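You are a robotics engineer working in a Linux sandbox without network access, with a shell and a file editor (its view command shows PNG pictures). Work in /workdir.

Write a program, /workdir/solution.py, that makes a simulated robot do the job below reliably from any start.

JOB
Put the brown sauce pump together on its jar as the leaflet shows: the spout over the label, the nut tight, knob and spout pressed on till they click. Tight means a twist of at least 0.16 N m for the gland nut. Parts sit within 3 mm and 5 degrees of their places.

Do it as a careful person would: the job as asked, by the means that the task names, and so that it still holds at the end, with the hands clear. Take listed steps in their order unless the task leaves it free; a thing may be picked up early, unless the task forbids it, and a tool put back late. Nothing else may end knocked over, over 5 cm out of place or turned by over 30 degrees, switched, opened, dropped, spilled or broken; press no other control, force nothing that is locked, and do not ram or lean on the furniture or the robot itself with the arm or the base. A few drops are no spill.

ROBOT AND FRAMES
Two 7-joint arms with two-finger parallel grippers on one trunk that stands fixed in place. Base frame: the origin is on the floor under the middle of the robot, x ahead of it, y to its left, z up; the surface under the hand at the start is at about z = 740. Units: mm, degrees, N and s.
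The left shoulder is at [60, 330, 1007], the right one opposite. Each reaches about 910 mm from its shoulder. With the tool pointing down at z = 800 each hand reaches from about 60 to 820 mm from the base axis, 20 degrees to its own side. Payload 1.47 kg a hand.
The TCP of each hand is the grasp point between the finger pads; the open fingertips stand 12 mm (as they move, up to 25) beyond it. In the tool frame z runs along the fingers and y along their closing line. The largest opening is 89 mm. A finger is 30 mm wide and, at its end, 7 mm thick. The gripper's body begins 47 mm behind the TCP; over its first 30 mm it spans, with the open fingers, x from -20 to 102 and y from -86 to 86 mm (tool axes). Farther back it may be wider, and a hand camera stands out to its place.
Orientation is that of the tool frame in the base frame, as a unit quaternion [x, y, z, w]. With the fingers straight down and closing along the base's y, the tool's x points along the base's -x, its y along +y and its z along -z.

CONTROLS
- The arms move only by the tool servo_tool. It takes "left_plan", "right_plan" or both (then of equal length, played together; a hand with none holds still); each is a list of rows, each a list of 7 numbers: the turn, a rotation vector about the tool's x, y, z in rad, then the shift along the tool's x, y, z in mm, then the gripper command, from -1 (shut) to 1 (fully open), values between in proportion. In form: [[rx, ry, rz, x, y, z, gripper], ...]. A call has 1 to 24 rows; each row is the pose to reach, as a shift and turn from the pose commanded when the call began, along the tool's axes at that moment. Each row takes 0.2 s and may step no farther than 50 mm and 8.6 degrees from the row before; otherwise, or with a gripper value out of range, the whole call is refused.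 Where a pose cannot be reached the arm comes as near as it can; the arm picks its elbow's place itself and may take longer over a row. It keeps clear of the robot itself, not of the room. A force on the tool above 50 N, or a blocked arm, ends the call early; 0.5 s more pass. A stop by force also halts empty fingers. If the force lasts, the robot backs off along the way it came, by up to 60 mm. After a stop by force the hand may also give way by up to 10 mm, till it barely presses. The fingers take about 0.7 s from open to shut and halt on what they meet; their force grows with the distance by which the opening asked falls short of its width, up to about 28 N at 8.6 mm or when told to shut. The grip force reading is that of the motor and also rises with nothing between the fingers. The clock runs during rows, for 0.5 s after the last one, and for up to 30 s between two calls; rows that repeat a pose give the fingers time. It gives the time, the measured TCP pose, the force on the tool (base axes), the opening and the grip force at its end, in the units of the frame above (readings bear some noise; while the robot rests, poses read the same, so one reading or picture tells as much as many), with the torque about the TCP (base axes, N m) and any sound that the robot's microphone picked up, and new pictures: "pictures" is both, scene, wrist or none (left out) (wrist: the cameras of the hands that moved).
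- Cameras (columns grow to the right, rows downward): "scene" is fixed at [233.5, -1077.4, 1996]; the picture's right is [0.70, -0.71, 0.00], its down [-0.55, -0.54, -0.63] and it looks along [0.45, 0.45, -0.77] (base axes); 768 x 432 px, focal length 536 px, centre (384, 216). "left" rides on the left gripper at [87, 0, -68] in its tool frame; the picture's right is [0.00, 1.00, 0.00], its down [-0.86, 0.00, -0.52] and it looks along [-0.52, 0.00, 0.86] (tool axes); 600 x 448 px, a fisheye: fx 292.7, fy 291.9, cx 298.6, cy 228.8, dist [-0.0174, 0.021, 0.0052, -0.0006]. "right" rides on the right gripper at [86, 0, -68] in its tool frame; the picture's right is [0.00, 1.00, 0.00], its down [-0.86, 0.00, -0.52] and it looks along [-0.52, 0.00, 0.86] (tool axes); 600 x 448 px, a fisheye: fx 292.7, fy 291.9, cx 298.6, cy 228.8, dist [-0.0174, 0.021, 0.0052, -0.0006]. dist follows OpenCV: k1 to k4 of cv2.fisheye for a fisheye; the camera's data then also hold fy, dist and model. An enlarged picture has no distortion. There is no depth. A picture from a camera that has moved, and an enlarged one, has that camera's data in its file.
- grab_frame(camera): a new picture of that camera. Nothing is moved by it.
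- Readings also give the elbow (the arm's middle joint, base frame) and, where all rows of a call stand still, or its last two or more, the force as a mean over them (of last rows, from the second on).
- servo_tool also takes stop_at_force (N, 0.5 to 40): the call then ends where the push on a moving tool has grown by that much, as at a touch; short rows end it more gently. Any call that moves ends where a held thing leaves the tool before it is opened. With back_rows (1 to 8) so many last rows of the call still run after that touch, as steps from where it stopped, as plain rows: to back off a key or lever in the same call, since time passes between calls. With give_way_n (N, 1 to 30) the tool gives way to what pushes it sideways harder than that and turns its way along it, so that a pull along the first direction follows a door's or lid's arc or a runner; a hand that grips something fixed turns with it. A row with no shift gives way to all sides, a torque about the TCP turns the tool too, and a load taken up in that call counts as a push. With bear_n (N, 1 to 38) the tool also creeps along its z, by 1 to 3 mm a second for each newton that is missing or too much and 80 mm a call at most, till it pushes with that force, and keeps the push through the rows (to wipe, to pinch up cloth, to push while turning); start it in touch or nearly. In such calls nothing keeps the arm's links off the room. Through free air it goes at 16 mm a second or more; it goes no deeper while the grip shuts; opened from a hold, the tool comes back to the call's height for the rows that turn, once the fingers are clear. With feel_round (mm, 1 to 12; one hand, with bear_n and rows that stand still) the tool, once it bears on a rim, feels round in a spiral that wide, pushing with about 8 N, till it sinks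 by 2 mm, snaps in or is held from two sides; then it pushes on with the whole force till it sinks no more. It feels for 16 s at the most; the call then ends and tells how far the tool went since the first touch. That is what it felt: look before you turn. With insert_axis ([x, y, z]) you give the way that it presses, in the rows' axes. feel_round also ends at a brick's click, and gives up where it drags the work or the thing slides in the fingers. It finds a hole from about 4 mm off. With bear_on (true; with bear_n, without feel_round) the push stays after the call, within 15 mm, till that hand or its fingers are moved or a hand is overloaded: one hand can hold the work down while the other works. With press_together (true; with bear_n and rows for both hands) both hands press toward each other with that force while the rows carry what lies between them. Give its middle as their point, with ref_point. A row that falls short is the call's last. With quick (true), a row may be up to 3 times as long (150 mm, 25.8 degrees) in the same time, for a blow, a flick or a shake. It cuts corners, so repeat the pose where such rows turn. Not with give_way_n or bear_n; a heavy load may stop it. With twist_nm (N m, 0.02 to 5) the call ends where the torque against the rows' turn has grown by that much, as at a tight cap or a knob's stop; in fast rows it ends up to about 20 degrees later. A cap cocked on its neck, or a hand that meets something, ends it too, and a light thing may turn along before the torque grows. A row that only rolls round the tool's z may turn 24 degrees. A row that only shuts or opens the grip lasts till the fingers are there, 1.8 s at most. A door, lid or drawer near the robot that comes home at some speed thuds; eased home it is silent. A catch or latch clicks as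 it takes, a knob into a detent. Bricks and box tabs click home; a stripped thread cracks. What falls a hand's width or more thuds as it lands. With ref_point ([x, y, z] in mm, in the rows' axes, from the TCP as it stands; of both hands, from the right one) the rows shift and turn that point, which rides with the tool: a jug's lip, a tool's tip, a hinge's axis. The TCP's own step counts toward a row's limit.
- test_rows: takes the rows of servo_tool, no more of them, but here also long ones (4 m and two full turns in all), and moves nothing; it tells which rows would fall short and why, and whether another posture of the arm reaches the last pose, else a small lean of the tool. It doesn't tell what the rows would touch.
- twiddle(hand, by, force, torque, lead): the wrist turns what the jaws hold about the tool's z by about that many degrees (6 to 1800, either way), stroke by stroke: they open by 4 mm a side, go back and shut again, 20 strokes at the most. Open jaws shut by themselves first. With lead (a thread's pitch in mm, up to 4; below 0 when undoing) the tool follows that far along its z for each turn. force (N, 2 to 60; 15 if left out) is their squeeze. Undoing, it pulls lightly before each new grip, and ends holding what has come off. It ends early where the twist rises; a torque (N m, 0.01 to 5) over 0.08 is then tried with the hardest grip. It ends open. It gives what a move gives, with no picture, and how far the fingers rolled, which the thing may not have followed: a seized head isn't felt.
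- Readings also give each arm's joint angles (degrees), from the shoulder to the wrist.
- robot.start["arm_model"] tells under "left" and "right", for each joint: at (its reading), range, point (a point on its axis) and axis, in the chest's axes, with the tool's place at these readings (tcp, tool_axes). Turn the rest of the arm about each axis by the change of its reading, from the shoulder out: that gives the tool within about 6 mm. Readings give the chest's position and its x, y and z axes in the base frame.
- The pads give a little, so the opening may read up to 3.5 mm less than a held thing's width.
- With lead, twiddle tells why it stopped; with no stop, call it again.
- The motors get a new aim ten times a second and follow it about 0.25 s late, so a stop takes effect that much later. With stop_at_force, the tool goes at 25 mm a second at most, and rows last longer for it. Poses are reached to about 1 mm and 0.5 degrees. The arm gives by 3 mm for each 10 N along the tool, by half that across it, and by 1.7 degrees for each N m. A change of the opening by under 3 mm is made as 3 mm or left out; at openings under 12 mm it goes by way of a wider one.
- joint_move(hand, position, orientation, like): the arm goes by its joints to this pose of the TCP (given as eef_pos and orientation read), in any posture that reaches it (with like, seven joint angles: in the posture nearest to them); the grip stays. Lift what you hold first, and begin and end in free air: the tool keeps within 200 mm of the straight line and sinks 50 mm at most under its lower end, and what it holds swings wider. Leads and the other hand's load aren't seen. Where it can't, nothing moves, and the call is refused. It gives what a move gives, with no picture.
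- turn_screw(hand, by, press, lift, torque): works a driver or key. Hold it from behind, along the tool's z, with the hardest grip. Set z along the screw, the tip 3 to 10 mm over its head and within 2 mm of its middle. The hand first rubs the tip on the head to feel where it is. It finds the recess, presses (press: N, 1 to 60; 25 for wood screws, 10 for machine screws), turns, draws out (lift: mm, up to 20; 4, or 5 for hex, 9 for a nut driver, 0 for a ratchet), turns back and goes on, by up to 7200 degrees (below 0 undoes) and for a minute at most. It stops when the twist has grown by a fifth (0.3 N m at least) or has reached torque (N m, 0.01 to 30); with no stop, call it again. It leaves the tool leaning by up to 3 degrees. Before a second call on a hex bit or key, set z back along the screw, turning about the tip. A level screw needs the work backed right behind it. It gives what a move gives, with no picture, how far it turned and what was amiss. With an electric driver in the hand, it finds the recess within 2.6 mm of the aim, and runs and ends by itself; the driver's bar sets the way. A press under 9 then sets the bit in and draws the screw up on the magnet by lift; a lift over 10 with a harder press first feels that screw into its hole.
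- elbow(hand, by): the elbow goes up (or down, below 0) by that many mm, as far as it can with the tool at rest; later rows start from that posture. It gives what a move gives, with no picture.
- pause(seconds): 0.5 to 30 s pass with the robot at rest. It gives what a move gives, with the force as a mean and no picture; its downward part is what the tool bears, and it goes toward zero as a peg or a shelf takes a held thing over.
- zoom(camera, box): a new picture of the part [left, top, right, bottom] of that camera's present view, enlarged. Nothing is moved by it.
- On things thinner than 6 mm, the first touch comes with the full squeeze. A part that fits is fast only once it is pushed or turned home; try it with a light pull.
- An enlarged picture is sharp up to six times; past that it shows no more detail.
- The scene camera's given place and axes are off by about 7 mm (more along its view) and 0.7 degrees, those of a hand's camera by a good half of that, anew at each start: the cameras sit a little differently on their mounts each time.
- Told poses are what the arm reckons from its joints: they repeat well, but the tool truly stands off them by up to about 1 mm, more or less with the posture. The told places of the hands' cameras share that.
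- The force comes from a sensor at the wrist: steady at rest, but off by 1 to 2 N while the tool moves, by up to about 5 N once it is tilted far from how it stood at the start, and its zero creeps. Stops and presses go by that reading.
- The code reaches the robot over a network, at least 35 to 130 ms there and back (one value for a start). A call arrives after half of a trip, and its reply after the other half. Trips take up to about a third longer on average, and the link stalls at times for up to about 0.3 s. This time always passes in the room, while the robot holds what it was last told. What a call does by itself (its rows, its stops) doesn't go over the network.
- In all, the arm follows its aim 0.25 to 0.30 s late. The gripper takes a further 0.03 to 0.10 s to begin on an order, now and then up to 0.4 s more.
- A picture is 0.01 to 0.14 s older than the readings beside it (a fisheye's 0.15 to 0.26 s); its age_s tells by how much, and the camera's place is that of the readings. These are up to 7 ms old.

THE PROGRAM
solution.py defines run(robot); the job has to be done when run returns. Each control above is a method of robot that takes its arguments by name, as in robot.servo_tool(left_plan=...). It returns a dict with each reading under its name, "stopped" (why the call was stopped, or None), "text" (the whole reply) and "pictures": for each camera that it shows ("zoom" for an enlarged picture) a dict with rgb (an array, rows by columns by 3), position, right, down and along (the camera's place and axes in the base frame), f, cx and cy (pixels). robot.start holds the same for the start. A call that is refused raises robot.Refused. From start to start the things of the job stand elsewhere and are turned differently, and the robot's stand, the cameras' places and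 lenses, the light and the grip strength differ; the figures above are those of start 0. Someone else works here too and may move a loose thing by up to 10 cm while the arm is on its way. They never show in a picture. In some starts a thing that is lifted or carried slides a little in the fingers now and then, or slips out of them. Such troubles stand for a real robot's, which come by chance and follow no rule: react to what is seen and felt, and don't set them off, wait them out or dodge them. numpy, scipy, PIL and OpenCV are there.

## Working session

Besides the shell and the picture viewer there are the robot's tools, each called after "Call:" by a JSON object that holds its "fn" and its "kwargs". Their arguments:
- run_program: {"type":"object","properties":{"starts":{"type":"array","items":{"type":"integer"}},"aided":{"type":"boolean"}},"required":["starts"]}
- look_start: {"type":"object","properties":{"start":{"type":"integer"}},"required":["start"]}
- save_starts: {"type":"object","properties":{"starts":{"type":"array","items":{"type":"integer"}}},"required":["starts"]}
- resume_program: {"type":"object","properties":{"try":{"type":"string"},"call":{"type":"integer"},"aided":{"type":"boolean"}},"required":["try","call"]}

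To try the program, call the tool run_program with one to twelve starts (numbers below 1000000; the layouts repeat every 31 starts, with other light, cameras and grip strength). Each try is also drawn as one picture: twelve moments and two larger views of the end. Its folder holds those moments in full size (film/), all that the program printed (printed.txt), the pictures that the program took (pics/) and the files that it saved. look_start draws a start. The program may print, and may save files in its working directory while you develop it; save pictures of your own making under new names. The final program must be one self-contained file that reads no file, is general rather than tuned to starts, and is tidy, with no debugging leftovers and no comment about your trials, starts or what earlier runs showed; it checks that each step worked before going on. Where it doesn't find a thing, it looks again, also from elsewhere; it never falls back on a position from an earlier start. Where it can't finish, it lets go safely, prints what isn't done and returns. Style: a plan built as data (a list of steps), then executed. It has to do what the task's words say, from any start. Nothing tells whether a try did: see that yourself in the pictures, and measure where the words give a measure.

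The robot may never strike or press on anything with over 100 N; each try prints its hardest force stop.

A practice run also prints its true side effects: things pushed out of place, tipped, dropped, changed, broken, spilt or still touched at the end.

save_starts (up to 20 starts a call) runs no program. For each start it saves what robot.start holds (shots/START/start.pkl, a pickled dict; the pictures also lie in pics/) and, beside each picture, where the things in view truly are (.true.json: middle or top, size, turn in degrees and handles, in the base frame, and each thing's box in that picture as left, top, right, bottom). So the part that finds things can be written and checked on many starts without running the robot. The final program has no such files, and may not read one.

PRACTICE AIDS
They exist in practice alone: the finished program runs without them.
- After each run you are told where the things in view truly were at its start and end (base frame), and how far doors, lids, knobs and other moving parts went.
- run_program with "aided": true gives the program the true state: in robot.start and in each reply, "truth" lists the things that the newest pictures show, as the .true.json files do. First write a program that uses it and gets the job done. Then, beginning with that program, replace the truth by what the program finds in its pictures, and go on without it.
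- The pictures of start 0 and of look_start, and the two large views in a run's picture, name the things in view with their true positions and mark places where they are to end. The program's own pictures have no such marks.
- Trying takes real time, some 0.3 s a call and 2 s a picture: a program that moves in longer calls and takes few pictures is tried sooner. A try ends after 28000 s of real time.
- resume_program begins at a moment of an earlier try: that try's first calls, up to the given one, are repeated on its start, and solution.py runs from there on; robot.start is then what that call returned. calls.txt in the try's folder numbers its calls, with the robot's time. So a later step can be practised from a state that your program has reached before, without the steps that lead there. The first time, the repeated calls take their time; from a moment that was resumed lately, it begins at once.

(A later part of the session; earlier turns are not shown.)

```bash
cd /workdir/dev; cat b_hand.py c_things.py
```

```text
# ---------------------------------------------------------------- hands

class Setback(Exception):
    """Something has not worked out; the step may be tried again."""


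class Hand:
    """One arm with its gripper and camera."""

    FULL_OPENING = 89.0
    POSTURE = [20, -20, -15, 120, -5, 78, -150]
    GIVE = np.array([0.15, 0.15, 0.3])  # mm for each N, along the tool's axes

    def __init__(self, robot, name):
        self.robot, self.name = robot, name
        self.side = 1 if name == "left" else -1
        self.shoulder = np.array([60.0, 330.0 * self.side, 1007.0])
        self.doubt = np.array([1, 1, 4, 0.5, 0.5, 0])  # what a fit has to allow for till the camera's mount is measured
        self.lens = robot.start["pictures"][name]
        self.part = self.hold = None  # what it holds, and that thing's pose in the tool's frame
        self.read(robot.start, 1.0)
        self.opening = self.FULL_OPENING if self.width > 85 else 0.0 if self.squeeze > 10 else self.width
        axes = np.stack([self.lens[k] for k in ("right", "down", "along")], 1)
        self.mount = self.pose.inverse() * Pose(self.lens["position"], Rotation.from_matrix(axes).as_matrix())

    def read(self, reply, trust):
        """Takes a reply's readings, and draws the reckoned commanded pose toward them by the share trust."""
        self.reply = reply
        self.pose = Pose(reply[self.name + "_eef_pos"], Rotation.from_quat(reply[self.name + "_orientation"]).as_matrix())
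        self.force = np.array(reply[self.name + "_force"], float)
        self.torque = np.array(reply[self.name + "_wrist_torque"], float)
        self.twisted = abs(reply[self.name + "_joint angles"][2]) > 45  # the upper arm has crept round
        self.width, self.squeeze = reply[self.name + "_grip_width"], reply[self.name + "_grip_force"]
        unloaded = self.pose * Pose(-self.GIVE * (self.force @ self.pose.R))
        aim = getattr(self, "aim", unloaded)
        self.aim = aim.nudged(aim.step_to(unloaded) * (trust if aim.distance(unloaded) < 2.5 else 1.0))
        return reply

    def heard(self, *sounds):
        return any(sound in line for line in self.reply["text"].splitlines() if "heard" in line for sound in sounds)

    def bearing(self, point):
        """The direction of a point from the shoulder."""
        return np.degrees(np.arctan2(point[1] - self.shoulder[1], point[0] - self.shoulder[0]))

    def easy_yaw(self, point):
        """A yaw that the wrist reaches over a point, with the camera on the robot's side of it."""
        return self.side * max(20.0, self.side * self.bearing(point) + 25.0)

    def above(self, point, height):
        return pointing_down([*point[:2], height], self.easy_yaw(point))

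    def winding(self, pose):
        """How far the wrist is turned from the middle of its range at a pose."""
        return wrap(pose.yaw - self.bearing(pose.p) - 168.0 * self.side)

    def yaw_of(self, pose):
        """A pose's yaw, counted through the range that the wrist turns in."""
        return self.winding(pose) + self.bearing(pose.p) + 168.0 * self.side

    def reach_left(self, pose):
        """How much farther from the shoulder the tool could stand."""
        wrist = pose([0, 0, -247]) - self.shoulder
        return 76.0 + np.sqrt(max(645.0 ** 2 - wrist[2] ** 2, 0.0)) - np.hypot(*wrist[:2])

    def within_reach(self, pose):
        return pose.shifted(unit((self.shoulder - pose.p) * [1, 1, 0]) * max(0.0, 12.0 - self.reach_left(pose)))

    def outline(self, opening):
        """Points on the fingers, their links and the camera, in the tool's frame."""
        fingers = [(x, side * (opening / 2 + y), z) for x in (-15, 0, 15) for side in (1, -1)
                   for y, z in ((0, fingertip(opening)), (7, fingertip(opening)), (22, -8), (41, -47))]
        return np.array(fingers + [(x, y, -47) for x in (-20, 20, 60, 102) for y in (-25, 0, 25)])

    def play(self, poses, **options):
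        """Sends poses as rows, with the present opening."""
        grip = float(np.clip(2 * self.opening / self.FULL_OPENING - 1, -1, 1))
        for first in range(0, len(poses), 24):
            steps = [self.aim.inverse() * pose for pose in poses[first:first + 24]]
            rows = [[*Rotation.from_matrix(s.R).as_rotvec().tolist(), *s.p.tolist(), grip] for s in steps]
            reply = self.robot.servo_tool(**{self.name + "_plan": rows}, **options)
            self.aim = poses[first + len(rows) - 1]
            self.read(reply, 1.0 if reply["stopped"] or "bear_n" in options or "give_way_n" in options else 0.35)
            if reply["stopped"]:
                break
            if "out of reach" in reply["text"] and self.aim.distance(poses[first + len(rows) - 1]) > 1:
                raise Setback(f"the {self.name} arm does not reach that far")
        return reply

    def line(self, start, end, step, swing):
        """The poses along a straight line, turning the way that the wrist's range allows."""
        spin = self.yaw_of(end) - self.yaw_of(start)
        lean = Rotation.from_matrix((turn([0, 0, spin]) @ start.R).T @ end.R).as_rotvec(degrees=True)
        count = int(max(np.linalg.norm(end.p - start.p) / step, (abs(spin) + np.linalg.norm(lean)) / swing)) + 1
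        return [Pose(start.p + (end.p - start.p) * t, turn([0, 0, spin * t]) @ start.R @ turn(lean * t))
                for t in np.arange(1, count + 1) / count]

    def move(self, *targets, step=40.0, swing=7.5, **options):
        """Goes through the targets; True if it got there. A stop that the options don't ask for is a setback."""
        poses = [pose for a, b in zip((self.aim, *targets), targets) for pose in self.line(a, b, step, swing)]
        stopped = self.play(poses, **options)["stopped"]
        if self.part and self.width < self.part.width - 4:
            raise Setback(f"the {self.part.name} has slipped out of the fingers")
        if stopped and not options:
            raise Setback(f"the {self.name} arm was stopped: {stopped}")
        return not stopped

    def shift(self, by, **options):
        return self.move(self.aim.shifted(by), **options)

    def travel(self, target, height):
        """Goes up to at least this height, across, and down to the target."""
        height = max(height, min(self.aim.p[2], target.p[2]))
        self.move(*(self.within_reach(pose.shifted(UP * max(height - pose.p[2], 0))) for pose in (self.aim, target)), target)

    def settle(self, target, tolerance=0.35):
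        """Goes to a pose and corrects till the readings agree with it."""
        self.move(target, step=10)
        for _ in range(6):
            if apart(self.pose.p, target.p) < tolerance:
                break
            self.move(target)

    def unwind(self, target):
        """Goes to a pose by the joints, into the posture from which the wrist turns freely."""
        self.read(self.robot.joint_move(hand=self.name, position=target.p.tolist(), like=self.POSTURE,
                                        orientation=Rotation.from_matrix(target.R).as_quat().tolist()), 1.0)

    def open_to(self, opening):
        self.opening = opening
        return self.play([self.aim])

    def rest(self, seconds=0.5):
        return self.read(self.robot.pause(seconds=seconds), 0.0)

    def look(self, point=None, radius=None):
        """A picture at rest: the whole view, or enlarged to show a ball of this radius round the point."""
        self.rest()
        if point is None:
            picture = self.robot.grab_frame(camera=self.name)["pictures"][self.name]
        else:
            seen = (self.pose * self.mount).inverse()(point)
            half = int(np.clip(radius * self.lens["f"] / np.linalg.norm(seen), 50, 150))
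            size = np.array(self.lens["rgb"].shape[1::-1])
            u, v = np.clip(project(self.lens, seen), half, size - half).astype(int).tolist()
            picture = self.robot.zoom(camera=self.name, box=[u - half, v - half, u + half, v + half])["pictures"]["zoom"]
        return View(picture, self.pose, self.mount, self.width)


# ---------------------------------------------------------------- the things of the job

TABLE, BOARD_TOP = 740.0, 760.0


def ring(radius, height):
    a = np.radians(np.arange(0, 360, 45))
    return np.stack([radius * np.cos(a), radius * np.sin(a), height + 0 * a], 1)


@dataclass(frozen=True, eq=False)
class Thing:
    """A thing in its own frame: the origin is under its middle, and z is up as the leaflet shows it."""

    name: str
    shapes: tuple
    radius: float
    height: float
    colour: tuple = None        # its colour ...
    patch: np.ndarray = None    # ... at these points
    period: float = 0.0         # the turn after which it looks the same; 0 if it is round
    wobble: float = 0.0         # how far it may lean where it is kept, in degrees
    support: float = 0.6        # the share of its edges that a true sighting shows
    width: float = 0.0          # the opening at which it is held
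    tips: tuple = (0, 0, 0)     # where the fingertips come to
    soft: bool = False

    @property
    def opening(self):
        """How far the fingers open to take it and to let it go."""
        return max(2 * self.radius if self.soft else self.width, 12) + 16

    def gap(self, points):
        """How far points, given in its frame, lie from it."""
        shape = self.shapes[0]
        level = shape.outside(points) if isinstance(shape, Block) else np.hypot(points[:, 0], points[:, 1]) - self.radius
        return np.maximum(level, points[:, 2] - self.height)


SPOUT_PATH = ([(0, 0, 27.6)] + [(0, 13.6 * (np.cos(a) - 1), 57.4 + 13.6 * np.sin(a)) for a in np.radians([0, 22, 45, 68, 90])]
              + [(0, -49.9 - 14.2 * np.sin(a), 56.8 + 14.2 * np.cos(a)) for a in np.radians([0, 23, 47, 70])] + [(0, -68, 48.5)])

PEG_BOARD, DRYING_BOARD = (Thing(name, (Block(110, 140, 9, 0, 20),), 178, 20, (87, 111, 127), ring(95, 20), 180, support=0.4)
                           for name in ("peg board", "drying board"))
JAR = Thing("jar", (Block(52.5, 67.5, 8.5, 1, 95, 4.8),), 86, 95, (184, 167, 129), ring(35, 94), 180, support=0.45, width=5)
LID = Thing("lid", (Block(54, 69, 9, 8.4, 11.2), Turned((16, 11.2), (19.7, 11.2), (18.8, 28), (16, 28), at=(0, 22, 0)),
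                    Turned((6, 11.2), (10.3, 11.2), (10.3, 23.8), (6, 23.8), at=(0, -40, 0))),
            88, 28, (152, 144, 125), ring(48, 11.2), 360, support=0.45, width=40, tips=(0, 22, 14))
SEAL = Thing("seal", (Turned((13.4, 0), (15.5, 0), (15.5, 8.4), (18.6, 8.4), (18.6, 10.5), (13.4, 10.5)),),
             18.6, 10.5, (181, 82, 70), ring(16, 10.5), width=16.5, tips=(0, 0, 6), soft=True)
BARREL = Thing("barrel", (Turned((4, 0), (11.2, 0), (12.7, 2), (12.7, 100.3), (18.1, 100.3), (18.1, 103.1), (12.7, 103.1),
                                 (12.7, 115), (9.6, 115), (9.6, 4)),),
               18.1, 115, (16, 15, 12), ring(4, 115), support=0.5, width=25, tips=(0, 0, 104.8))
BALL = Thing("ball", (Sphere(7),), 7, 14, width=14, tips=(0, 0, 3.5))
SPRING = Thing("spring", (Turned((7.3, 1), (8.8, 1), (8.8, 59), (7.3, 59)),), 9, 60, width=18, tips=(0, 0, 41))
PLUNGER = Thing("plunger", (Turned((0, 0), (9.05, 0), (9.05, 13.2), (5, 13.2), (5, 97.4), (3.8, 99), (0, 99)),),
                9, 99, wobble=2.0, width=10, tips=(0, 0, 78))
GUIDE = Thing("rod guide", (Turned((5.55, 0), (9.1, 0), (9.1, 7.2), (12.85, 7.2), (12.85, 15.55), (5.55, 15.55)),),
              12.85, 15.55, (238, 235, 208), ring(9, 15.55), width=25.6, tips=(0, 0, 8))
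NUT = Thing("gland nut", (Turned((20, 0), (24.8, 0), (24.8, 37), (24.2, 37), (24.2, 40), (6, 40), (6, 36), (20, 36), plain=(3,)),),
            25, 40, (54, 52, 46), ring(16, 40), width=49.4, tips=(0, 0, 24))
KNOB = Thing("knob", (Turned((5, 0), (11, 0), (11, 12), (18.95, 14.5), (18.95, 22.8), (17, 26), (10, 27.5), (0, 28), (0, 15)),),
             19, 28, (112, 67, 43), ring(10, 27), width=37.8, tips=(0, 0, 13))
SPOUT = Thing("spout", (Turned((0, 0), (5.6, 0), (5.6, 10.4), (9.5, 10.4), (9.5, 26.6), (5, 27.6), (0, 27.6), plain=(5,)),
                        Pipe(5, *SPOUT_PATH)),
              45, 76, period=360, wobble=2.0, width=10, tips=(0, -3, 54))

# Where the boards' pegs and holes hold the parts, in the boards' frames.
HOMES = {
    LID: (DRYING_BOARD, Pose([20, 45, 20])),
    BALL: (DRYING_BOARD, Pose([50, -90, 27])),
    SEAL: (PEG_BOARD, Pose([-70, -100, 20])),
    GUIDE: (PEG_BOARD, Pose([0, -100, 20])),
    KNOB: (PEG_BOARD, Pose([68, -95, 20])),
    NUT: (PEG_BOARD, Pose([-50, -25, 20])),
    SPRING: (PEG_BOARD, Pose([55, 0, 20])),
    PLUNGER: (PEG_BOARD, Pose([55, 90, 6])),
    SPOUT: (PEG_BOARD, Pose([-55, 101, 11.5], turn([9, 0, 0]))),
}
```

```bash
cd /workdir/dev; cat d_job.py
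```

```text
# ---------------------------------------------------------------- the job

WORK_SPOT = np.array([395.0, 35.0, TABLE])
JAR_YAW = -90.0  # the label faces the robot
ENTERED = 4.5    # a part that has come this far past a rim is inside it
ATTEMPTS = 5

# The offsets by which a part feels round for its opening. The aim is least sure along the camera's view, which is x.
PROBES = sorted((np.array([0.6 * (i + j % 2 / 2), 0.52 * j, 0]) for i in range(-4, 5) for j in range(-3, 4)),
                key=lambda offset: np.hypot(offset[0], 1.6 * offset[1]))[:25]


@dataclass(frozen=True)
class Fitting:
    """How a part goes in. Points are those of its foot, in the frame of the host that is named with them."""

    part: Thing
    gates: tuple        # (host, point) for each rim that it has to pass, from the top down
    drop: float = 0.0   # how far above its seat it is let go
    click: bool = False
    sighting: tuple = (0, 0, 45)  # from the first gate to where it is held for aiming


class Job:
    def __init__(self, robot):
        self.robot = robot
        self.left, self.right = Hand(robot, "left"), Hand(robot, "right")
        self.poses = {}  # where each thing was last known to be
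        self.built = []  # the jar and what has been put on it

    # ---- room to move

    def skyline(self, hand):
        """The height at which a hand, with what it holds, passes over everything."""
        top = max([pose.p[2] + thing.height for thing, pose in self.poses.items() if thing is not hand.part] + [860.0])
        return top + 25.0 + (hand.hold.p[2] if hand.part else 25.0)

    def room(self, points, *ignored):
        """The least distance from the points to the known things."""
        gaps = [99.0]
        for thing, pose in self.poses.items():
            if thing not in ignored:
                gaps.append(thing.gap(pose.inverse()(points)).min())
        return min(gaps)

    def park(self, hand):
        place = hand.above([380, 340 * hand.side], 1050)
        if np.linalg.norm(hand.aim.p - place.p) > 10:
            hand.travel(place, self.skyline(hand))
        if hand.twisted:
            hand.unwind(place)

    def take_turn(self, hand):
        """Gives one hand the room."""
        self.park(self.right if hand is self.left else self.left)
        if hand.twisted:
            self.park(hand)
        return hand

    def hand_for(self, thing):
        return self.take_turn(self.left if self.poses[thing].p[1] > 60 else self.right)

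    def hover(self, hand, pose):
        """Goes to a pose for looking, or as much higher as the things below ask for."""
        pose = hand.within_reach(pose)
        while self.room(pose(hand.outline(hand.opening)), hand.part) < 15:
            pose = hand.within_reach(pose.shifted(10 * UP))
        hand.travel(pose, self.skyline(hand))

    # ---- finding things

    def screens(self, thing, hand):
        """What may hide a thing from a hand's camera."""
        others = [(other.shapes, self.poses[other]) for other in self.built if other is not thing and other is not JAR]
        return others + ([(hand.part.shapes, hand.pose * hand.hold)] if hand.part else [])

    def note(self, thing, pose):
        """Records a thing's pose; what rides on it goes along."""
        riders = [part for part, (board, _) in HOMES.items() if board is thing and part not in self.built]
        if thing in self.built[:2]:
            riders = self.built
        change = pose * self.poses[thing].inverse()
        for rider in riders:
            self.poses[rider] = change * self.poses[rider]
        self.poses[thing] = pose

    def recognise(self, hand, thing, guess):
        """The pose of a thing near the guess, from a close look where the hand stands; None if it isn't there."""
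        view = hand.look(guess([0, 0, thing.height / 2]), max(thing.radius, thing.height / 2) + 25)
        screens = self.screens(thing, hand)
        yaws = np.arange(-8, 9, 2) if thing.period else [0]
        slack = hand.doubt + [2, 2, 1 if thing.radius > 50 else 0, thing.wobble, thing.wobble, 2 if thing.period else 0]
        fits = [fit_edges(thing.shapes, pose, [view], slack, (2.2 if thing.period else 1.6) + hand.doubt[2] / 3, screens)
                for _, pose in sweep(thing, view, guess, 20, yaws, 1.5 if thing.period else 1.0, 2, screens)]
        best = max(fits, key=lambda fit: fit.support - 0.02 * min(apart(fit.pose.p, guess.p), 5), default=None)
        return best.pose if best and best.support >= thing.support else None

    def inspect(self, hand, thing, guess):
        yaw = guess.yaw - 90 if thing is SPOUT else hand.easy_yaw(guess.p)
        height = max(guess.p[2] + thing.height + 80, 885, self.skyline(hand) if hand.part else 0)
        self.hover(hand, pointing_down([*guess.p[:2], height], yaw) * Pose([-20, 0, 0]))
        return self.recognise(hand, thing, guess)

    def candidates(self, hand, thing):
        """Likely poses of a thing: where it was, and then what views of the surroundings suggest."""
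        yield self.poses[thing]
        for shift in ([-40, 0, 0], [-40, 90 * hand.side, 0], [-120, -50 * hand.side, 0]):
            last = self.poses[thing]
            self.hover(hand, hand.above(last.p + shift, 1060))
            view = hand.look()
            yaws = np.arange(-45, 46, 4) if thing.period else [0]
            for _, pose in sweep(thing, view, last, 140, yaws, np.clip(thing.radius / 10, 1.5, 5), 2, self.screens(thing, hand)):
                yield pose

    def find(self, hand, thing):
        for guess in self.candidates(hand, thing):
            pose = self.inspect(hand, thing, guess)
            if pose:
                self.note(thing, pose)
                return pose
        raise Setback(f"the {thing.name} is not to be seen")

    def survey(self):
        """Finds the boards, the jar and the barrel from above."""
        shift = np.r_[np.random.uniform(-40, 40, 2), 0] if self.poses else np.zeros(3)
        views = {}
        for hand, y in ((self.left, 330), (self.right, -160)):
            hand.opening = hand.FULL_OPENING
            hand.unwind(pointing_down(shift + [500, y, 1130], 10 * hand.side))
            views[hand] = hand.look()
        board_yaws = np.arange(-135, -44, 3)
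        self.poses = {}
        for thing, hands, middle, radius, yaws, step in (
                (DRYING_BOARD, [self.left], [640, 310], 200, board_yaws, 6),
                (PEG_BOARD, [self.right], [630, -160], 200, board_yaws, 6),
                (JAR, [self.left, self.right], [630, 80], 200, np.arange(0, 180, 5), 5),
                (BARREL, [self.left], [470, 400], 230, [0], 2.5)):
            found = [result for hand in hands for result in sweep(thing, views[hand], Pose([*middle, TABLE]), radius, yaws, step, 1)]
            if not found:
                raise Setback(f"the {thing.name} is not to be seen")
            self.poses[thing] = max(found, key=lambda result: result[0])[1]
        for part, (board, home) in HOMES.items():
            self.poses[part] = self.poses[board] * home

    def true_camera(self, thing):
        """Measures how a camera sits on its hand, by looking at a round thing from five sides."""
        hand = self.hand_for(thing)
        hand.opening = hand.FULL_OPENING
        told, level = hand.mount, self.poses[thing].p[2]
        start = self.poses[thing] = upright([*self.find(hand, thing).p[:2], level])
        top = UP * thing.height
        views, spots, x = [], [], np.zeros(8)

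        def residuals(x):
            misses = [(view.pixels(start.p + top + [*x[6:], 0], told.nudged(x[:6])) - spot)
                      * np.linalg.norm(view.eye - start.p - top) / view.lens["f"] for view, spot in zip(views, spots)]
            return np.r_[np.concatenate(misses) / 0.4, x[:6] / MOUNT_SLACK]

        for turned, height, sideways in ((0, 140, 0), (0, 40, 0), (90, 100, 60), (180, 140, 0), (180, 40, 0)):
            place = start.shifted([*x[6:], 0])
            tool = pointing_down(place.p + top + UP * height, hand.easy_yaw(place.p) + turned * hand.side)
            hand.move(hand.within_reach(tool * Pose([0, sideways, 0])))
            view = hand.look(place.p + top, 40)
            view.mount = told.nudged(x[:6])
            found = sweep(thing, view, place, 22, [0], 1.0, 1)
            if not found:
                raise Setback(f"the {thing.name} is no longer in its place")
            views.append(view)
            spots.append(view.pixels(found[0][1].p + top))
            x = least_squares(residuals, x).x
        views[0].mount = told.nudged(x[:6])
        fit = fit_edges(thing.shapes, start.shifted([*x[6:], 0]), views, [2, 2, 0, 0, 0, 0], 1.2, mount_slack=MOUNT_SLACK)
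        if fit.support < thing.support or np.abs(residuals(x)[:-6]).max() > 5:
            raise Setback(f"the views of the {thing.name} don't agree")
        hand.mount, hand.doubt, self.poses[thing] = views[0].mount, np.zeros(6), fit.pose

    # ---- the jar

    def jar_route(self, jar):
        """The poses by which the jar slides out from between the boards, to a spot where it can be turned."""
        rim = JAR.shapes[0].outline(10.0)[0] @ jar.R.T
        spots = [WORK_SPOT + [x, y, 0] for x in range(-20, 41, 10) for y in range(-80, 121, 10)]
        spot = max(spots, key=lambda p: min(self.room(p[None], JAR) - JAR.radius, 25) - 0.1 * apart(p, WORK_SPOT))
        bends = [(jar.p + spot) / 2 + [x, y, 0] for x in (-30, 0, 30) for y in range(-90, 91, 15)]

        def merit(bend):
            way = np.r_[np.linspace(jar.p, bend, 8)[1:], np.linspace(bend, spot, 8)]
            return min(self.room((way[:, None] + rim).reshape(-1, 3), JAR), 15) - 0.02 * apart(bend, (jar.p + spot) / 2)

        return [Pose(p, jar.R) for p in (max(bends, key=merit), spot)]

    def slide_jar(self, route, spins):
        """Takes the jar by a wall, slides it along the route and turns it by one of the spins."""
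        jar, options = self.poses[JAR], []
        for hand in (self.left, self.right):
            for wall, yaw in (([50, 0], 90), ([-50, 0], 90), ([0, 65], 0), ([0, -65], 0)):
                for grip in (jar * pointing_down([*wall, 90], yaw + flip) for flip in (0, 180)):
                    for spin in spins:
                        swept = hand.bearing(route[-1].p) - hand.bearing(jar.p)
                        extent = max(abs(hand.winding(grip) + turned) for turned in (0, -swept, spin - swept))
                        merit = min(hand.reach_left(grip), 60) - 0.05 * extent - 3 * max(extent - 125, 0)
                        options.append((merit, hand, jar.inverse() * grip, spin))
        _, hand, grip, spin = max(options, key=lambda option: option[0])
        self.take_turn(hand)
        hand.opening = 30
        jar = self.find(hand, JAR)
        self.close_on(hand, JAR, jar * grip, 40)
        way = [pose * grip for pose in (jar, *route)]
        way += [route[-1].nudged([0, 0, 0, 0, 0, spin * share]) * grip for share in np.linspace(0, 1, 13)[1:]]
        hand.move(*(pose.shifted(UP) for pose in way), step=15, swing=5)
        self.let_go(hand, 40)

    def shows_label(self, hand):
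        """Whether the label is on the jar's side toward the robot."""
        jar = self.poses[JAR]
        self.hover(hand, hand.above(jar([0, -95, 0]), TABLE + 160))
        view = hand.look(jar([0, -67, 50]), 70)

        def brightness(xs, zs):
            points = np.array([[x, -67.3, z] for x in xs for z in zs])
            return np.median(view.sample(view.rgb, view.pixels(jar(points))).sum(1))

        return brightness(range(-25, 26, 5), range(35, 66, 5)) < 0.7 * brightness(range(-35, 36, 5), (10, 14, 82, 86))

    def bring_jar(self):
        """Stands the jar where both hands reach it, with its label toward the robot."""
        for _ in range(4):
            hand = self.hand_for(JAR)
            hand.opening = hand.FULL_OPENING
            jar = self.find(hand, JAR)
            spin = wrap(JAR_YAW - jar.yaw, 180)
            jar = self.poses[JAR] = upright(jar.p, JAR_YAW - spin)
            route = self.jar_route(jar)
            if apart(jar.p, route[-1].p) > 25 or abs(spin) > 10:
                self.slide_jar(route, [spin])
                continue
            if self.shows_label(hand):
                self.built = [JAR]
                return
            self.slide_jar(route[-1:], [spin + 180, spin - 180])
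        raise Setback("the jar does not stand with its label to the front")

    # ---- taking and letting go

    def best_grip(self, hand, part):
        """The tool's pose for taking a part: clear of the other things, and leaning only as far as the reach asks for."""
        pose, options = self.poses[part], []
        tips = pose(part.tips)
        axis = pose.R if part.wobble else turn([0, 0, pose.yaw])
        for turned in ([0] if part is SPOUT else range(0, 181, 20)):
            yaw = -90 if part is SPOUT else hand.easy_yaw(tips) + turned * hand.side - pose.yaw
            for lean in sorted(range(-27, 28, 3), key=abs):
                tool = Pose(tips, axis @ pointing_down([0, 0, 0], yaw).R @ turn([0, lean, 0]))
                tool = (tool * Pose([0, 0, -fingertip(part.width)])).shifted(UP * 15 * abs(np.sin(np.radians(lean))))
                reach = hand.reach_left(tool.shifted(35 * UP))
                room = self.room(tool(hand.outline(part.opening)), part, PEG_BOARD, DRYING_BOARD)
                options.append((3 * min(reach, 12) + 2 * min(room, 10) - 0.3 * abs(lean) - 0.03 * turned, tool))
                if reach > 12:
                    break
        return max(options, key=lambda option: option[0])[1]

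    def close_on(self, hand, thing, grip, height):
        """Comes down on a thing from this height and shuts the fingers on it."""
        self.hover(hand, grip.shifted(UP * height))
        if not hand.move(hand.within_reach(grip.shifted(UP * height)), grip.shifted(2 * UP), step=5, stop_at_force=5):
            raise Setback(f"the fingers met something above the {thing.name}")
        hand.settle(grip)
        hand.open_to(0)
        if not thing.width - 4 < hand.width < thing.width + 4:
            hand.open_to(thing.opening)
            raise Setback(f"the fingers missed the {thing.name}")
        hand.part, hand.hold = thing, hand.pose.inverse() * self.poses[thing]

    def pick(self, part):
        hand = self.hand_for(part)
        hand.opening = part.opening
        pose = self.find(hand, part)
        self.close_on(hand, part, self.best_grip(hand, part), part.height - part.tips[2] + 17)
        hand.shift(pose.R @ UP * 30, step=8)
        return hand

    def let_go(self, hand, rise):
        part = hand.part
        self.poses[part], hand.part = hand.pose * hand.hold, None
        hand.open_to(part.opening)
        hand.move(hand.within_reach(hand.aim.shifted(UP * rise)), step=15)

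    # ---- putting a part in

    def tool_for(self, hand, foot):
        """The tool's pose that holds the part upright with its foot at a point, turned as the jar is."""
        if hand.part.period:
            return upright(foot, self.poses[self.built[:2][-1]].yaw) * hand.hold.inverse()
        return upright(foot, hand.easy_yaw(foot) - hand.hold.inverse().yaw) * hand.hold.inverse()

    def see_held(self, hand):
        """Measures how the part sits in the fingers. It is taken to have slid only where the picture says so."""
        part = hand.part
        if part.soft:
            return
        view = hand.look((hand.pose * hand.hold)([0, 0, part.height / 2]), max(part.radius, part.height / 2) + 12)
        view.tool = Pose()
        spin = 1.0 if part.period else 0.0
        lean = 1.0 if part.height > 50 or part.period else 0.0
        fit = fit_edges(part.shapes, hand.hold, [view], [1, 0.3, 0.03, 0.02, lean, spin], 1.6, pivot=part.tips)
        if fit.support < 0.85:
            for slide in (0, 4, 8):
                other = fit_edges(part.shapes, hand.hold.shifted(UP * slide), [view], [2, 0.3, 2, 0.02, 2, spin], 3.0, pivot=part.tips)
                fit = other if other.support > fit.support + 0.08 else fit
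        if fit.support < 0.6 * part.support:
            raise Setback(f"the {part.name} does not sit in the fingers as it was taken")
        hand.hold = fit.pose

    def see_host(self, hand, host, point):
        """Measures where the opening of a built part stands."""
        view = hand.look(self.poses[host](point), 32)
        slack = [0.3, 0.3, 0, 2, 2, 0] if host is PLUNGER else [1, 1, 0, 0, 0, 0]
        fit = fit_edges(host.shapes, self.poses[host], [view], slack, 4.0 if host is PLUNGER else 1.6, self.screens(host, hand))
        self.poses[host] = fit.pose

    def take_aim(self, hand, fitting):
        """Holds the part above its opening, and looks at both."""
        host, point = fitting.gates[0]
        base = self.built[:2][-1]
        for _ in range(3):
            foot = self.poses[host](point) + np.multiply(fitting.sighting, [1, hand.side, 1])
            hand.travel(self.tool_for(hand, foot), self.skyline(hand))
            self.see_held(hand)
            last = self.poses[base]
            self.note(base, self.recognise(hand, base, last) or self.find(hand, base))
            if apart(last.p, self.poses[base].p) < 8:
                break
        for host, point in fitting.gates:
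            if host is not JAR:
                self.see_host(hand, host, np.add(point, [0, 0, 0]))

    def enter(self, hand, mouth, depth):
        """Feels the held part past a rim, touch by touch. Gives the step from the mouth at which it went in."""
        for offset in PROBES:
            probe = turn([0, 0, hand.aim.yaw]) @ offset * (2 if hand.part is LID else 1)
            tool = self.tool_for(hand, mouth + probe)
            hand.settle(tool.shifted(2.5 * UP), 0.25)
            hand.move(tool.shifted(-depth * UP), step=1.2, stop_at_force=3)
            if tool.p[2] - hand.pose.p[2] > min(ENTERED, depth - 1):
                return probe
            hand.move(tool.shifted(2.5 * UP))
        raise Setback(f"the {hand.part.name} does not go in")

    def press_home(self, hand, limit):
        """Pushes straight down till a click is heard or the push reaches the limit."""
        hand.rest()
        idle = hand.force[2]
        for _ in range(12):
            hand.shift(-2 * UP, step=1.5)
            if hand.heard("snap", "click"):
                return True
            if hand.force[2] - idle > limit:
                break
        return False

    def confirm(self, hand, part, seat):
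        """Looks whether a part sits in its place."""
        self.hover(hand, pointing_down(seat([0, 0, part.height + 70]), hand.yaw_of(hand.aim)) * Pose([-20, 0, 0]))
        view = hand.look(seat([0, 0, part.height]), part.radius + 25)
        slack = [1, 1, 0.05, part.wobble, part.wobble, 2 if part.period else 0]
        fit = fit_edges(part.shapes, seat, [view], slack, 4.0 if part is PLUNGER else 2.2, self.screens(part, hand))
        self.poses[part] = fit.pose

    def fit(self, fitting):
        part = fitting.part
        hand = self.left if self.left.part else self.right if self.right.part else self.pick(part)
        self.take_aim(hand, fitting)
        host, seat = SEATS[part]
        seat = self.poses[host] * seat
        end = seat.p[2] + fitting.drop
        for number, (host, point) in enumerate(fitting.gates):
            mouth = self.poses[host](point)
            if number:
                if not hand.move(self.tool_for(hand, mouth + 6 * UP), step=4, stop_at_force=4):
                    raise Setback(f"the {part.name} sticks")
            else:
                hand.move(self.tool_for(hand, mouth + 25 * UP), self.tool_for(hand, mouth + 8 * UP))
            foot = mouth + self.enter(hand, mouth, min(mouth[2] - end, 7.0))
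        hand.move(self.tool_for(hand, [*foot[:2], end - (0 if fitting.drop else 1.5)]), step=3, stop_at_force=4)
        if fitting.click and not self.press_home(hand, 22):
            raise Setback(f"the {part.name} has not clicked")
        self.let_go(hand, 40)
        self.poses[part] = seat
        self.built.append(part)
        if part not in (BALL, SPRING):
            self.confirm(hand, part, seat)

    def tighten(self):
        """Runs the nut down its thread and then pulls it up, pressing on it so that the jar stands still."""
        hand = self.take_turn(self.right)
        hand.opening = NUT.opening
        self.find(hand, LID)
        axis = self.poses[LID]([0, 22, 0])
        tool = hand.above(axis, self.poses[NUT].p[2] + NUT.tips[2] + fingertip(NUT.width))
        hand.travel(tool.shifted(60 * UP), self.skyline(hand))
        if not hand.move(tool.shifted(2 * UP), step=5, stop_at_force=5):
            raise Setback("the fingers met something above the nut")
        hand.settle(tool)
        for _ in range(3):
            hand.read(self.robot.twiddle(hand=hand.name, by=1800, lead=2, torque=0.12), 1.0)
            if hand.reply["stopped"]:
                break
        hand.opening = NUT.opening + 5
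        hand.move(hand.above(hand.aim.p, hand.aim.p[2]))
        hand.open_to(0)
        hand.play([hand.aim * Pose(R=turn([0, 0, 2.5 * k])) for k in range(1, 25)], bear_n=12, twist_nm=0.3)
        twist = hand.rest()
        hand.open_to(NUT.opening)
        hand.shift(70 * UP)
        self.poses[NUT] = self.poses[NUT].shifted(-6 * UP)

    def stand_clear(self):
        for hand in (self.left, self.right):
            self.park(hand)

    def recover(self):
        """Makes ready for another attempt."""
        for hand in (self.left, self.right):
            if hand.part and hand.width < hand.part.width - 4:
                self.poses[hand.part] = upright([*hand.pose.p[:2], TABLE])
                hand.part = None


MOUNT_SLACK = np.array([4, 4, 4, 0.5, 0.5, 0.5])

# Where each part belongs, in the frame of its host.
SEATS = {
    LID: (JAR, Pose([0, 0, 87])),
    SEAL: (LID, Pose([0, 22, 20.3])),
    BARREL: (LID, Pose([0, 22, -69.3])),
    BALL: (BARREL, Pose([0, 0, 4])),
    SPRING: (BARREL, Pose([0, 0, 6.3])),
    PLUNGER: (BARREL, Pose([0, 0, 66.3])),
    GUIDE: (BARREL, Pose([0, 0, 107.8])),
    NUT: (LID, Pose([0, 22, 26])),
    KNOB: (PLUNGER, Pose([0, 0, 87])),
    SPOUT: (LID, Pose([0, -40, 13.4])),
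}

PLAN = [
    ("look over the table", Job.survey),
    ("true the left camera", Job.true_camera, BARREL),
    ("true the right camera", Job.true_camera, GUIDE),
    ("stand the jar ready", Job.bring_jar),
    ("lay the lid on the jar", Job.fit, Fitting(LID, ((JAR, (0, 0, 95)),), sighting=(0, 110, 45))),
    ("put the seal in the neck", Job.fit, Fitting(SEAL, ((LID, (0, 22, 28)),), drop=2.2)),
    ("hang the barrel in the seal", Job.fit, Fitting(BARREL, ((SEAL, (0, 0, 10.5)),))),
    ("drop the ball in the barrel", Job.fit, Fitting(BALL, ((BARREL, (0, 0, 115)),), drop=108.5)),
    ("put the spring in the barrel", Job.fit, Fitting(SPRING, ((BARREL, (0, 0, 115)),), drop=71)),
    ("stand the plunger on the spring", Job.fit, Fitting(PLUNGER, ((BARREL, (0, 0, 115)),))),
    ("slide the guide down the rod", Job.fit, Fitting(GUIDE, ((PLUNGER, (0, 0, 99)), (BARREL, (0, 0, 115))))),
    ("set the nut on the neck", Job.fit, Fitting(NUT, ((PLUNGER, (0, 0, 63)),), sighting=(0, 0, 115))),
    ("tighten the nut", Job.tighten),
    ("press the knob on", Job.fit, Fitting(KNOB, ((PLUNGER, (0, 0, 99)),), click=True, sighting=(0, 0, 55))),
    ("press the spout in", Job.fit, Fitting(SPOUT, ((LID, (0, -40, 23.8)),), click=True, sighting=(-30, 0, 70))),
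    ("take the hands away", Job.stand_clear),
]


def run(robot):
    job = Job(robot)
    for number, (title, action, *arguments) in enumerate(PLAN):
        for _ in range(ATTEMPTS):
            try:
                action(job, *arguments)
                break
            except (Setback, robot.Refused) as setback:
                print(f"{title}: {setback}")
                job.recover()
        else:
            print("Not done: " + "; ".join(step[0] for step in PLAN[number:]))
            return
    print("The pump is put together.")
```

```bash
cd /workdir/dev; cat z_dev.py mk.py dbg.py lib.py sm.py ed.py e18.py
```

```text
# ================= dev layer
import pickle, sys, time as _time, traceback
np.set_printoptions(suppress=True,precision=1,linewidth=200)
LOG=open('log.txt','w',buffering=1); ST=dict(n=0,t=0,T={},T0={},calls=0,step='',robot=None)
def log(*a): print(f"[{ST['t']:.0f} #{ST['calls']}]",*a,file=LOG)
KEY={'jar':'jar','lid':'lid','seal':'seal','barrel':'barrel','ball':'ball','spring':'spring','plunger':'plunger','rod guide':'guide','gland nut':'nut','knob':'knob','spout':'spout','peg board':'peg','drying board':'drying'}
def key(n): w=n.split(); return w[-2] if w[-1]=='board' else w[-1]
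def tdesc(t): return f"{t['centre'][:2]} z{t['foot_top_z']} yaw {t['yaw']} tilt {t['tilt']}"
class Spy:
    def __init__(s,r): s.r=r; s.start=r.start; s.Refused=r.Refused; s.take(r.start)
    def take(s,rep):
        ST['t']=rep.get('time',ST['t'])
        if 'truth' in rep: ST['T']={key(t['name']):t for t in rep['truth']}
    def __getattr__(s,name):
        def f(**k):
            rep=getattr(s.r,name)(**k); ST['calls']+=1; s.take(rep)
            ex=[l[:200] for l in rep['text'].split('\n') if l.strip() and not l.startswith(('left_','right_','time','chest','picture','stopped in row')) and 'joints allow' not in l and name not in('zoom','grab_frame','pause')]
            opts={a:b for a,b in k.items() if 'plan' not in a and a not in('camera','box','seconds','like','orientation')}
            h='left' if 'left_plan' in k or k.get('hand')=='left' else 'right'
            if ex or (rep.get('stopped') and 'stop_at_force' not in opts) or (opts and 'stop_at_force' not in opts): log('     .',name,opts,'p',rep[h+'_eef_pos'],'F',rep[h+'_force'],'Tz',rep[h+'_wrist_torque'][2],'w',rep[h+'_grip_width'],'|',(rep.get('stopped') or '')[:110],ex)
            elif rep.get('stopped'): log('     . touch',rep[h+'_eef_pos'],'F',rep[h+'_force'],'' if 'as much as was asked' in rep['stopped'] else rep['stopped'])
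            return rep
        return f
ALL=[JAR,LID,SEAL,BARREL,BALL,SPRING,PLUNGER,GUIDE,NUT,KNOB,SPOUT,PEG_BOARD,DRYING_BOARD]
_fit=fit_edges
def fit_edges(shapes,start,views,slack,reach=2.0,screens=(),**k):
    f=_fit(shapes,start,views,slack,reach,screens,**k); th=[t for t in ALL if t.shapes is shapes]; n=KEY[th[0].name] if th else '?'
    v=views[0]; held=not v.tool.p.any(); caller=sys._getframe(1).f_code.co_name
    if caller.startswith('<'): caller=sys._getframe(2).f_code.co_name
    if not hasattr(v,'num'):
        ST['n']+=1; v.num=ST['n']; v.best=-1
        if KEEP: pickle.dump(([(w.lens,vars(w.tool),vars(w.mount),w.width) for w in views],n,vars(start),[([KEY[t.name] for t in ALL if t.shapes is sh][0],vars(p)) for sh,p in screens],ST['T']),open(f'v{v.num:03d}_{n}_{caller}.pkl','wb'))
    if f.support>v.best:
        v.best=f.support; cv2.imwrite(f'v{v.num:03d}_{n}_{caller}.jpg',overlay(v,[(shapes,f.pose)],600,screens)[:,:,::-1])
    d=f.pose.p-start.p; rv=Rotation.from_matrix(f.pose.R@start.R.T).as_rotvec(degrees=True); t=ST['T'].get(n)
    log(f'   v{v.num} {caller} {n} sup {f.support:.2f} n {f.count} p',f.pose.p,'yaw %.1f'%f.pose.yaw,'d',d,rv,'TRUE '+tdesc(t) if t else '')
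    return f
_sweep=sweep
def sweep(thing,view,rest,radius,*a,**k):
    t=_time.process_time(); r=_sweep(thing,view,rest,radius,*a,**k)
    if radius>30 or not r or r[0][0]<0.25:
        tt=ST['T'].get(KEY[thing.name]); log('   sweep',thing.name,radius,'%.1fs'%(_time.process_time()-t),[('%.2f'%s,p.p.round().tolist(),round(p.yaw)) for s,p in r],'TRUE '+tdesc(tt) if tt else '')
    return r
def spy(cls,name,after=None):
    f=getattr(cls,name)
    def g(s,*a,**k):
        r=f(s,*a,**k); log('  ',name,after(s,r,*a) if after else r); return r
    setattr(cls,name,g)
spy(Job,'enter',lambda s,r,h,m,d:f'probe {r} mouth {m} foot {(h.pose*h.hold).p} F {h.force}')
spy(Job,'close_on',lambda s,r,h,t,g,*a:f'{h.name} {t.name} w {h.width} yaw {h.yaw_of(g):.0f} lean {g.tilt:.0f} reach {h.reach_left(g):.0f} err {h.pose.p-g.p} F {h.force} J {np.round(h.reply[h.name+"_joint angles"])}')
spy(Hand,'open_to',lambda s,r,w:f'{w:.0f} -> w {s.width} sq {s.squeeze} p {s.pose.p} F {s.force}')
spy(Job,'shows_label'); spy(Job,'press_home',lambda s,r,h,*a:f'{r} F {h.force} foot {(h.pose*h.hold).p if h.part else h.pose.p}')
spy(Job,'slide_jar',lambda s,r,route,spins:f'{[p.p for p in route]} {spins}')
_lg=Job.let_go
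def _let_go(s,h,*a): log('   let_go foot',(h.pose*h.hold).p,'F',h.force); return _lg(s,h,*a)
Job.let_go=_let_go
def world(robot,job):
    T={}
    for cam in ('scene',):
        robot.grab_frame(camera=cam); T.update(ST['T'])
    for n,t in T.items():
        o=ST['T0'].get(n)
        if o and (np.abs(np.array(o['centre'])-t['centre']).max()>2.5 or abs(o['tilt']-t['tilt'])>3): log('  WORLD',n,tdesc(o),'->',tdesc(t))
        ST['T0'][n]=t
_run=run
def run(robot):
    aided='truth' in robot.start; robot=Spy(robot)
    for k,(title,action,*args) in enumerate(PLAN):
        def wrapped(job,*a,title=title,action=action):
            log('==',title)
            try: action(job,*a)
            except Setback as e: log('!! SETBACK',e); raise
            except Exception: log(traceback.format_exc()); raise
            finally:
                if aided: world(robot,job)
            if not (job.left.part or job.right.part):
                pickle.dump(dict(poses={t.name:vars(p) for t,p in job.poses.items()},built=[t.name for t in job.built],mounts=[vars(job.left.mount),vars(job.right.mount)],call=ST['calls']),open(f'state{[s[0] for s in PLAN0].index(title):02d}.pkl','wb'))
        PLAN[k]=(title,wrapped,*args)
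    if RESUME:
        st=RESUME; by={t.name:t for t in ALL}; init=Job.__init__
        robot.start['pictures']={k:robot.r.grab_frame(camera=k)['pictures'][k] for k in('left','right')}
        def new(s,r):
            init(s,r); s.poses={by[n]:Pose(**p) for n,p in st['poses'].items()}; s.built=[by[n] for n in st['built']]; s.left.mount,s.right.mount=[Pose(**m) for m in st['mounts']]; s.left.doubt=s.right.doubt=np.zeros(6)
        Job.__init__=new; del PLAN[:st['step']+1]
    if UPTO: del PLAN[[s[0] for s in PLAN].index(PLAN0[UPTO][0])+1:]
    _run(robot)
    log('END')
PLAN0=list(PLAN)
"""mk.py [final] [upto=N] [resume=runs/xxx/stateNN.pkl] [attempts=N] [keep=0]"""
import sys,pickle
a=dict(x.split('=') if '=' in x else (x,'1') for x in sys.argv[1:]); D='/workdir/dev/'
s=''.join(open(D+f).read() for f in('a_vision.py','b_hand.py','c_things.py','d_job.py'))
if 'final' not in a:
    res=None
    if 'resume' in a:
        res=pickle.load(open(a['resume'],'rb')); res['step']=int(a['resume'][-6:-4]); print('resume at call',res['call'])
        conv=lambda v:{k:conv(x) for k,x in v.items()} if isinstance(v,dict) else [conv(x) for x in v] if isinstance(v,list) else v.tolist() if hasattr(v,'tolist') else v
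        res=conv(res)
    s+=open(D+'dbg.py').read()+f"\nKEEP={a.get('keep',1)}; UPTO={a.get('upto',0)}; RESUME={res!r}\n"+(f"ATTEMPTS={a['attempts']}\n" if 'attempts' in a else '')+open(D+'z_dev.py').read()
    if 'tail' in a: s+='\n'+open(D+a['tail']).read()
open('/workdir/solution.py','w').write(s); compile(s,'solution.py','exec')
import pickle, glob, os
def load_view(f,mount):
    r=pickle.load(open(f,'rb')); pic=list(r['pictures'].values())[0]
    p,R=pic['tool']; return View(pic,Pose(p,R),mount,pic['width'])
def overlay(view,items,size=400,screens=(),crop=False):
    im=view.rgb.copy(); k=size/im.shape[1]; im=(255*(im/255.)**0.75).astype(np.uint8); o=np.zeros(2)
    if crop:
        sh,pose=items[0]; pts,_=shown_edges(sh,pose,view,1.5)
        if len(pts):
            u=view.pixels(pose(pts)); c=(u.min(0)+u.max(0))/2; h=(u.max(0)-u.min(0)).max()*0.6+6
            o=c-h; k=size/(2*h)
    im=cv2.warpAffine(im,np.array([[k,0,(0.5-o[0])*k-0.5],[0,k,(0.5-o[1])*k-0.5]]),(size,size if crop else int(im.shape[0]*k)),flags=cv2.INTER_CUBIC)
    for sh,pose in items:
        pts,t,n,s,w=match_edges(sh,pose,view,0.7,screens)
        if not len(pts): continue
        u=view.pixels(pose(pts)); ok=(np.abs(((u-t)*n).sum(1)/s)<np.maximum(0.4,0.7/s))&(w>0)
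        for q,g in zip((u+0.5-o)*k-0.5,ok):
            cv2.circle(im,(int(q[0]*16),int(q[1]*16)),14,(0,255,0) if g else (255,0,255),-1,cv2.LINE_AA,4)
    return im
def tile(name,ims,cols=4):
    h=max(i.shape[0] for i in ims); w=max(i.shape[1] for i in ims); rows=(len(ims)+cols-1)//cols
    M=np.zeros((rows*h,cols*w,3),np.uint8)
    for k,i in enumerate(ims): M[(k//cols)*h:(k//cols)*h+i.shape[0],(k%cols)*w:(k%cols)*w+i.shape[1]]=i
    cv2.imwrite(name,M[:,:,::-1])
import pickle,glob,time,sys
for f in ('a_vision','c_things','dbg'): exec(open(f'/workdir/dev/{f}.py').read())
np.set_printoptions(suppress=True,precision=2,linewidth=170)
def kept(f,m):
    lens,tool,w=pickle.load(open(f,'rb'))[:3]; return View(lens,Pose(**tool),m,w)
def tp(T,n):
    t=T[n]; return upright([*t['centre'][:2],t['foot_top_z'][0]],t['yaw'])
ALL=[JAR,LID,SEAL,BARREL,BALL,SPRING,PLUNGER,GUIDE,NUT,KNOB,SPOUT,PEG_BOARD,DRYING_BOARD]
TH=dict(zip('jar lid seal barrel ball spring plunger guide nut knob spout peg drying'.split(),ALL))
def loadv(f):
    vs,n,start,screens,T=pickle.load(open(f,'rb'))
    return [View(l,Pose(**t),Pose(**m),w) for l,t,m,w in vs],n,Pose(**start),[(TH[k].shapes,Pose(**p)) for k,p in screens],T
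"""short summary of the logs of a run number"""
import sys,glob,re
for d in sorted(glob.glob(f'/workdir/runs/{sys.argv[1]}_start*'),key=lambda d:int(d.split('start')[1])):
    print('#####',d.split('/')[-1]); step=''; touches=0; o=[]; seen=set()
    for l in (x for x in open(d+"/log.txt") if x[0]=="[" or "Error" in x and not print(x)):
        t,l=(l.rstrip().split("] ",1)+[""])[:2]; t+=']'; s=l.strip()
        if s.startswith('=='): step=s[3:]; touches=0
        elif s.startswith('. touch'):
            touches+=1
            if len(s.split(']')[-1])>3: print(t,step,'|',s[:170])
        elif ' see_held ' in s:
            m=re.search(r'(v\d+) see_held (\w+) sup (\S+).*TRUE.*tilt (\d+)',s)
            if m and m[1] not in seen and (float(m[3])<0.7 or int(m[4])>2): print(t,step,'| held',m[1],m[3],'tilt',m[4])
            if m: seen.add(m[1])
        elif s.startswith('enter'): o+=[f"{step.split()[2] if step.split()[1]=='the' else step}:{touches}"]*(touches>0); touches=0
        elif s.startswith(('!!','Traceback','END')) or 'Error' in s: print(t,step,'|',s[:170])
        elif s.startswith('WORLD'):
            n=s.split()[1]
            if n not in step and not(n=='jar' and 'jar' in step): print(t,step,'|',s[:150])
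        elif s.startswith('. ') and not re.search(r"heard: (thud|snap)'\]|twiddle|torque grew|joint_move",s): print(t,step,'|',s[:260])
    print('   touches',' '.join(o))
def sub(f,*pairs):
    f='/workdir/dev/'+f; s=open(f).read()
    for a,b in zip(pairs[::2],pairs[1::2]):
        assert s.count(a)==1,(s.count(a),a); s=s.replace(a,b)
    open(f,'w').write(s)
def between(f,a,b,new):
    f='/workdir/dev/'+f; s=open(f).read(); assert s.count(a)==1,(s.count(a),a)
    i=s.index(a); j=s.index(b,i); open(f,'w').write(s[:i]+new+s[j:])
def scatter(job,robot,rng,parts):
    used=[]
    for part in parts:
        try: h=job.pick(part)
        except Setback as e: log('!! pick',e); job.left.part=job.right.part=None; continue
        for _ in range(100):
            p=np.array([rng.uniform(340,640),rng.uniform(-120,420)*h.side,TABLE])
            if job.room((p+25*UP)[None],part,PEG_BOARD,DRYING_BOARD)>70 and all(apart(p,q)>90 for q in used): break
        used.append(p)
        lean=rng.uniform(10,40) if part in(BARREL,SPRING,PLUNGER,SPOUT) else rng.uniform(0,75) if part is not BALL else 0
        yaw=rng.uniform(60,110)*h.side
        t=pointing_down(p,yaw)*Pose(R=turn([0,lean,0])); t=t.shifted(p-(t*h.hold).p+UP*(rng.uniform(60,130) if part is not BALL else 40))
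        try:
            hi=t.shifted(UP*max(0,1000-t.p[2])); h.travel(hi,job.skyline(h))
            while job.room(t(h.outline(40)),part)<15: t=t.shifted(10*UP)
            h.move(t)
        except Setback as e: log('!! carry',e)
        h.part=None; h.open_to(part.opening); h.rest(2); job.poses[part]=upright(p)
        h.shift(UP*max(0,1000-h.aim.p[2])); h.unwind(h.above(h.aim.p,1020))
def keepview(v,name): pickle.dump(([(v.lens,vars(v.tool),vars(v.mount),v.width)],dict(ST['T'])),open(name+'.pkl','wb'))
def gather(job):
    robot=job.robot; rng=np.random.default_rng(int(abs(job.poses[PEG_BOARD].p[1])*7))
    scatter(job,robot,rng,[SEAL,BARREL,BALL,SPRING,PLUNGER,GUIDE,NUT,KNOB,SPOUT]); job.right.rest(10)
    T={}
    for k,(x,y) in enumerate([(x,y) for y in(-330,-110,130,380) for x in(380,600)]):
        h=job.take_turn(job.left if y>0 else job.right); h.opening=89; h.travel(h.above([x,y],1040),1040); v=h.look(); T.update(ST['T']); keepview(v,f'o{k}')
    pickle.dump((T,{t.name:vars(p) for t,p in job.poses.items()}),open('T.pkl','wb'))
    for part in [SEAL,BARREL,BALL,SPRING,PLUNGER,GUIDE,NUT,KNOB,SPOUT]:
        n=KEY[part.name]; t=T.get(n); log('lies',n,tdesc(t) if t else None)
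        if not t or t['centre'][2]<700: continue
        c=np.array(t['centre'])+[*rng.uniform(-8,8,2),0]; h=job.take_turn(job.left if c[1]>40 else job.right); h.opening=89
        for k,(dy,turned) in enumerate([(0,0),(35,0),(0,80)]):
            try: job.hover(h,pointing_down(c+130*UP,h.easy_yaw(c)+turned*h.side)*Pose([-20,dy,0]))
            except Setback as e: log('!!',e)
            keepview(h.look(c,max(part.radius,part.height/2)+25),f'c_{n}_{k}')
    job.stand_clear()
PLAN[5:]=[('gather',gather)]; PLAN0=list(PLAN)
```

```bash
cd /workdir && python3 dev/mk.py final && wc solution.py && nproc && free -g | head -2
```

```text
 1106  6803 55156 solution.py
2
               total        used        free      shared  buff/cache   available
Mem:               3           0           3           0           0           3
```

Call:
{"fn": "run_program", "kwargs": {"starts": [1]}}

```text
start 1: the program ran to its end; ended at 628 s after 415 calls; force stops 0; side effects: none; picture: runs/031_start1/film.png
truly, at the start (base frame, mm): brown sauce jar middle [544.0, 160.0, 787.0], turned 84.0 degrees; sauce pump lid middle [609.0, 362.0, 774.0], turned -114.0 degrees; barrel seal middle [487.0, -17.0, 765.0], turned -81.0 degrees; pump barrel middle [442.0, 483.0, 797.0], turned 52.0 degrees; valve ball middle [473.0, 389.0, 774.0], turned -114.0 degrees; pump spring middle [605.0, -124.0, 790.0], turned -81.0 degrees; pump plunger middle [694.0, -110.0, 795.0], turned -81.0 degrees; rod guide middle [498.0, -86.0, 768.0], turned -81.0 degrees; gland nut middle [564.0, -24.0, 780.0], turned -81.0 degrees; plunger knob middle [514.0, -152.0, 774.0], turned -81.0 degrees; pump spout middle [651.0, -5.0, 784.0], turned -81.0 degrees; blue peg board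 middle [597.0, -70.0, 761.0], turned -81.0 degrees
truly, at the end (base frame, mm): brown sauce jar middle [375.0, 86.0, 787.0], turned -90.0 degrees; sauce pump lid middle [375.0, 86.0, 841.0], turned -90.0 degrees; barrel seal middle [398.0, 86.0, 852.0], turned -4.0 degrees; pump barrel middle [397.0, 86.0, 815.0], turned 25.0 degrees; valve ball middle [397.0, 86.0, 770.0], turned -138.0 degrees; pump spring middle [398.0, 86.0, 794.0], turned -99.0 degrees; pump plunger middle [398.0, 86.0, 873.0], turned -81.0 degrees; rod guide middle [397.0, 86.0, 874.0], turned -81.0 degrees; gland nut middle [397.0, 86.0, 867.0], turned -76.0 degrees; plunger knob middle [398.0, 86.0, 925.0], turned -81.0 degrees; pump spout middle [304.0, 86.0, 878.0], turned -89.0 degrees; blue drying board middle [576.0, 399.0, 754.0], turned -114.0 degrees
The pump is put together.
```

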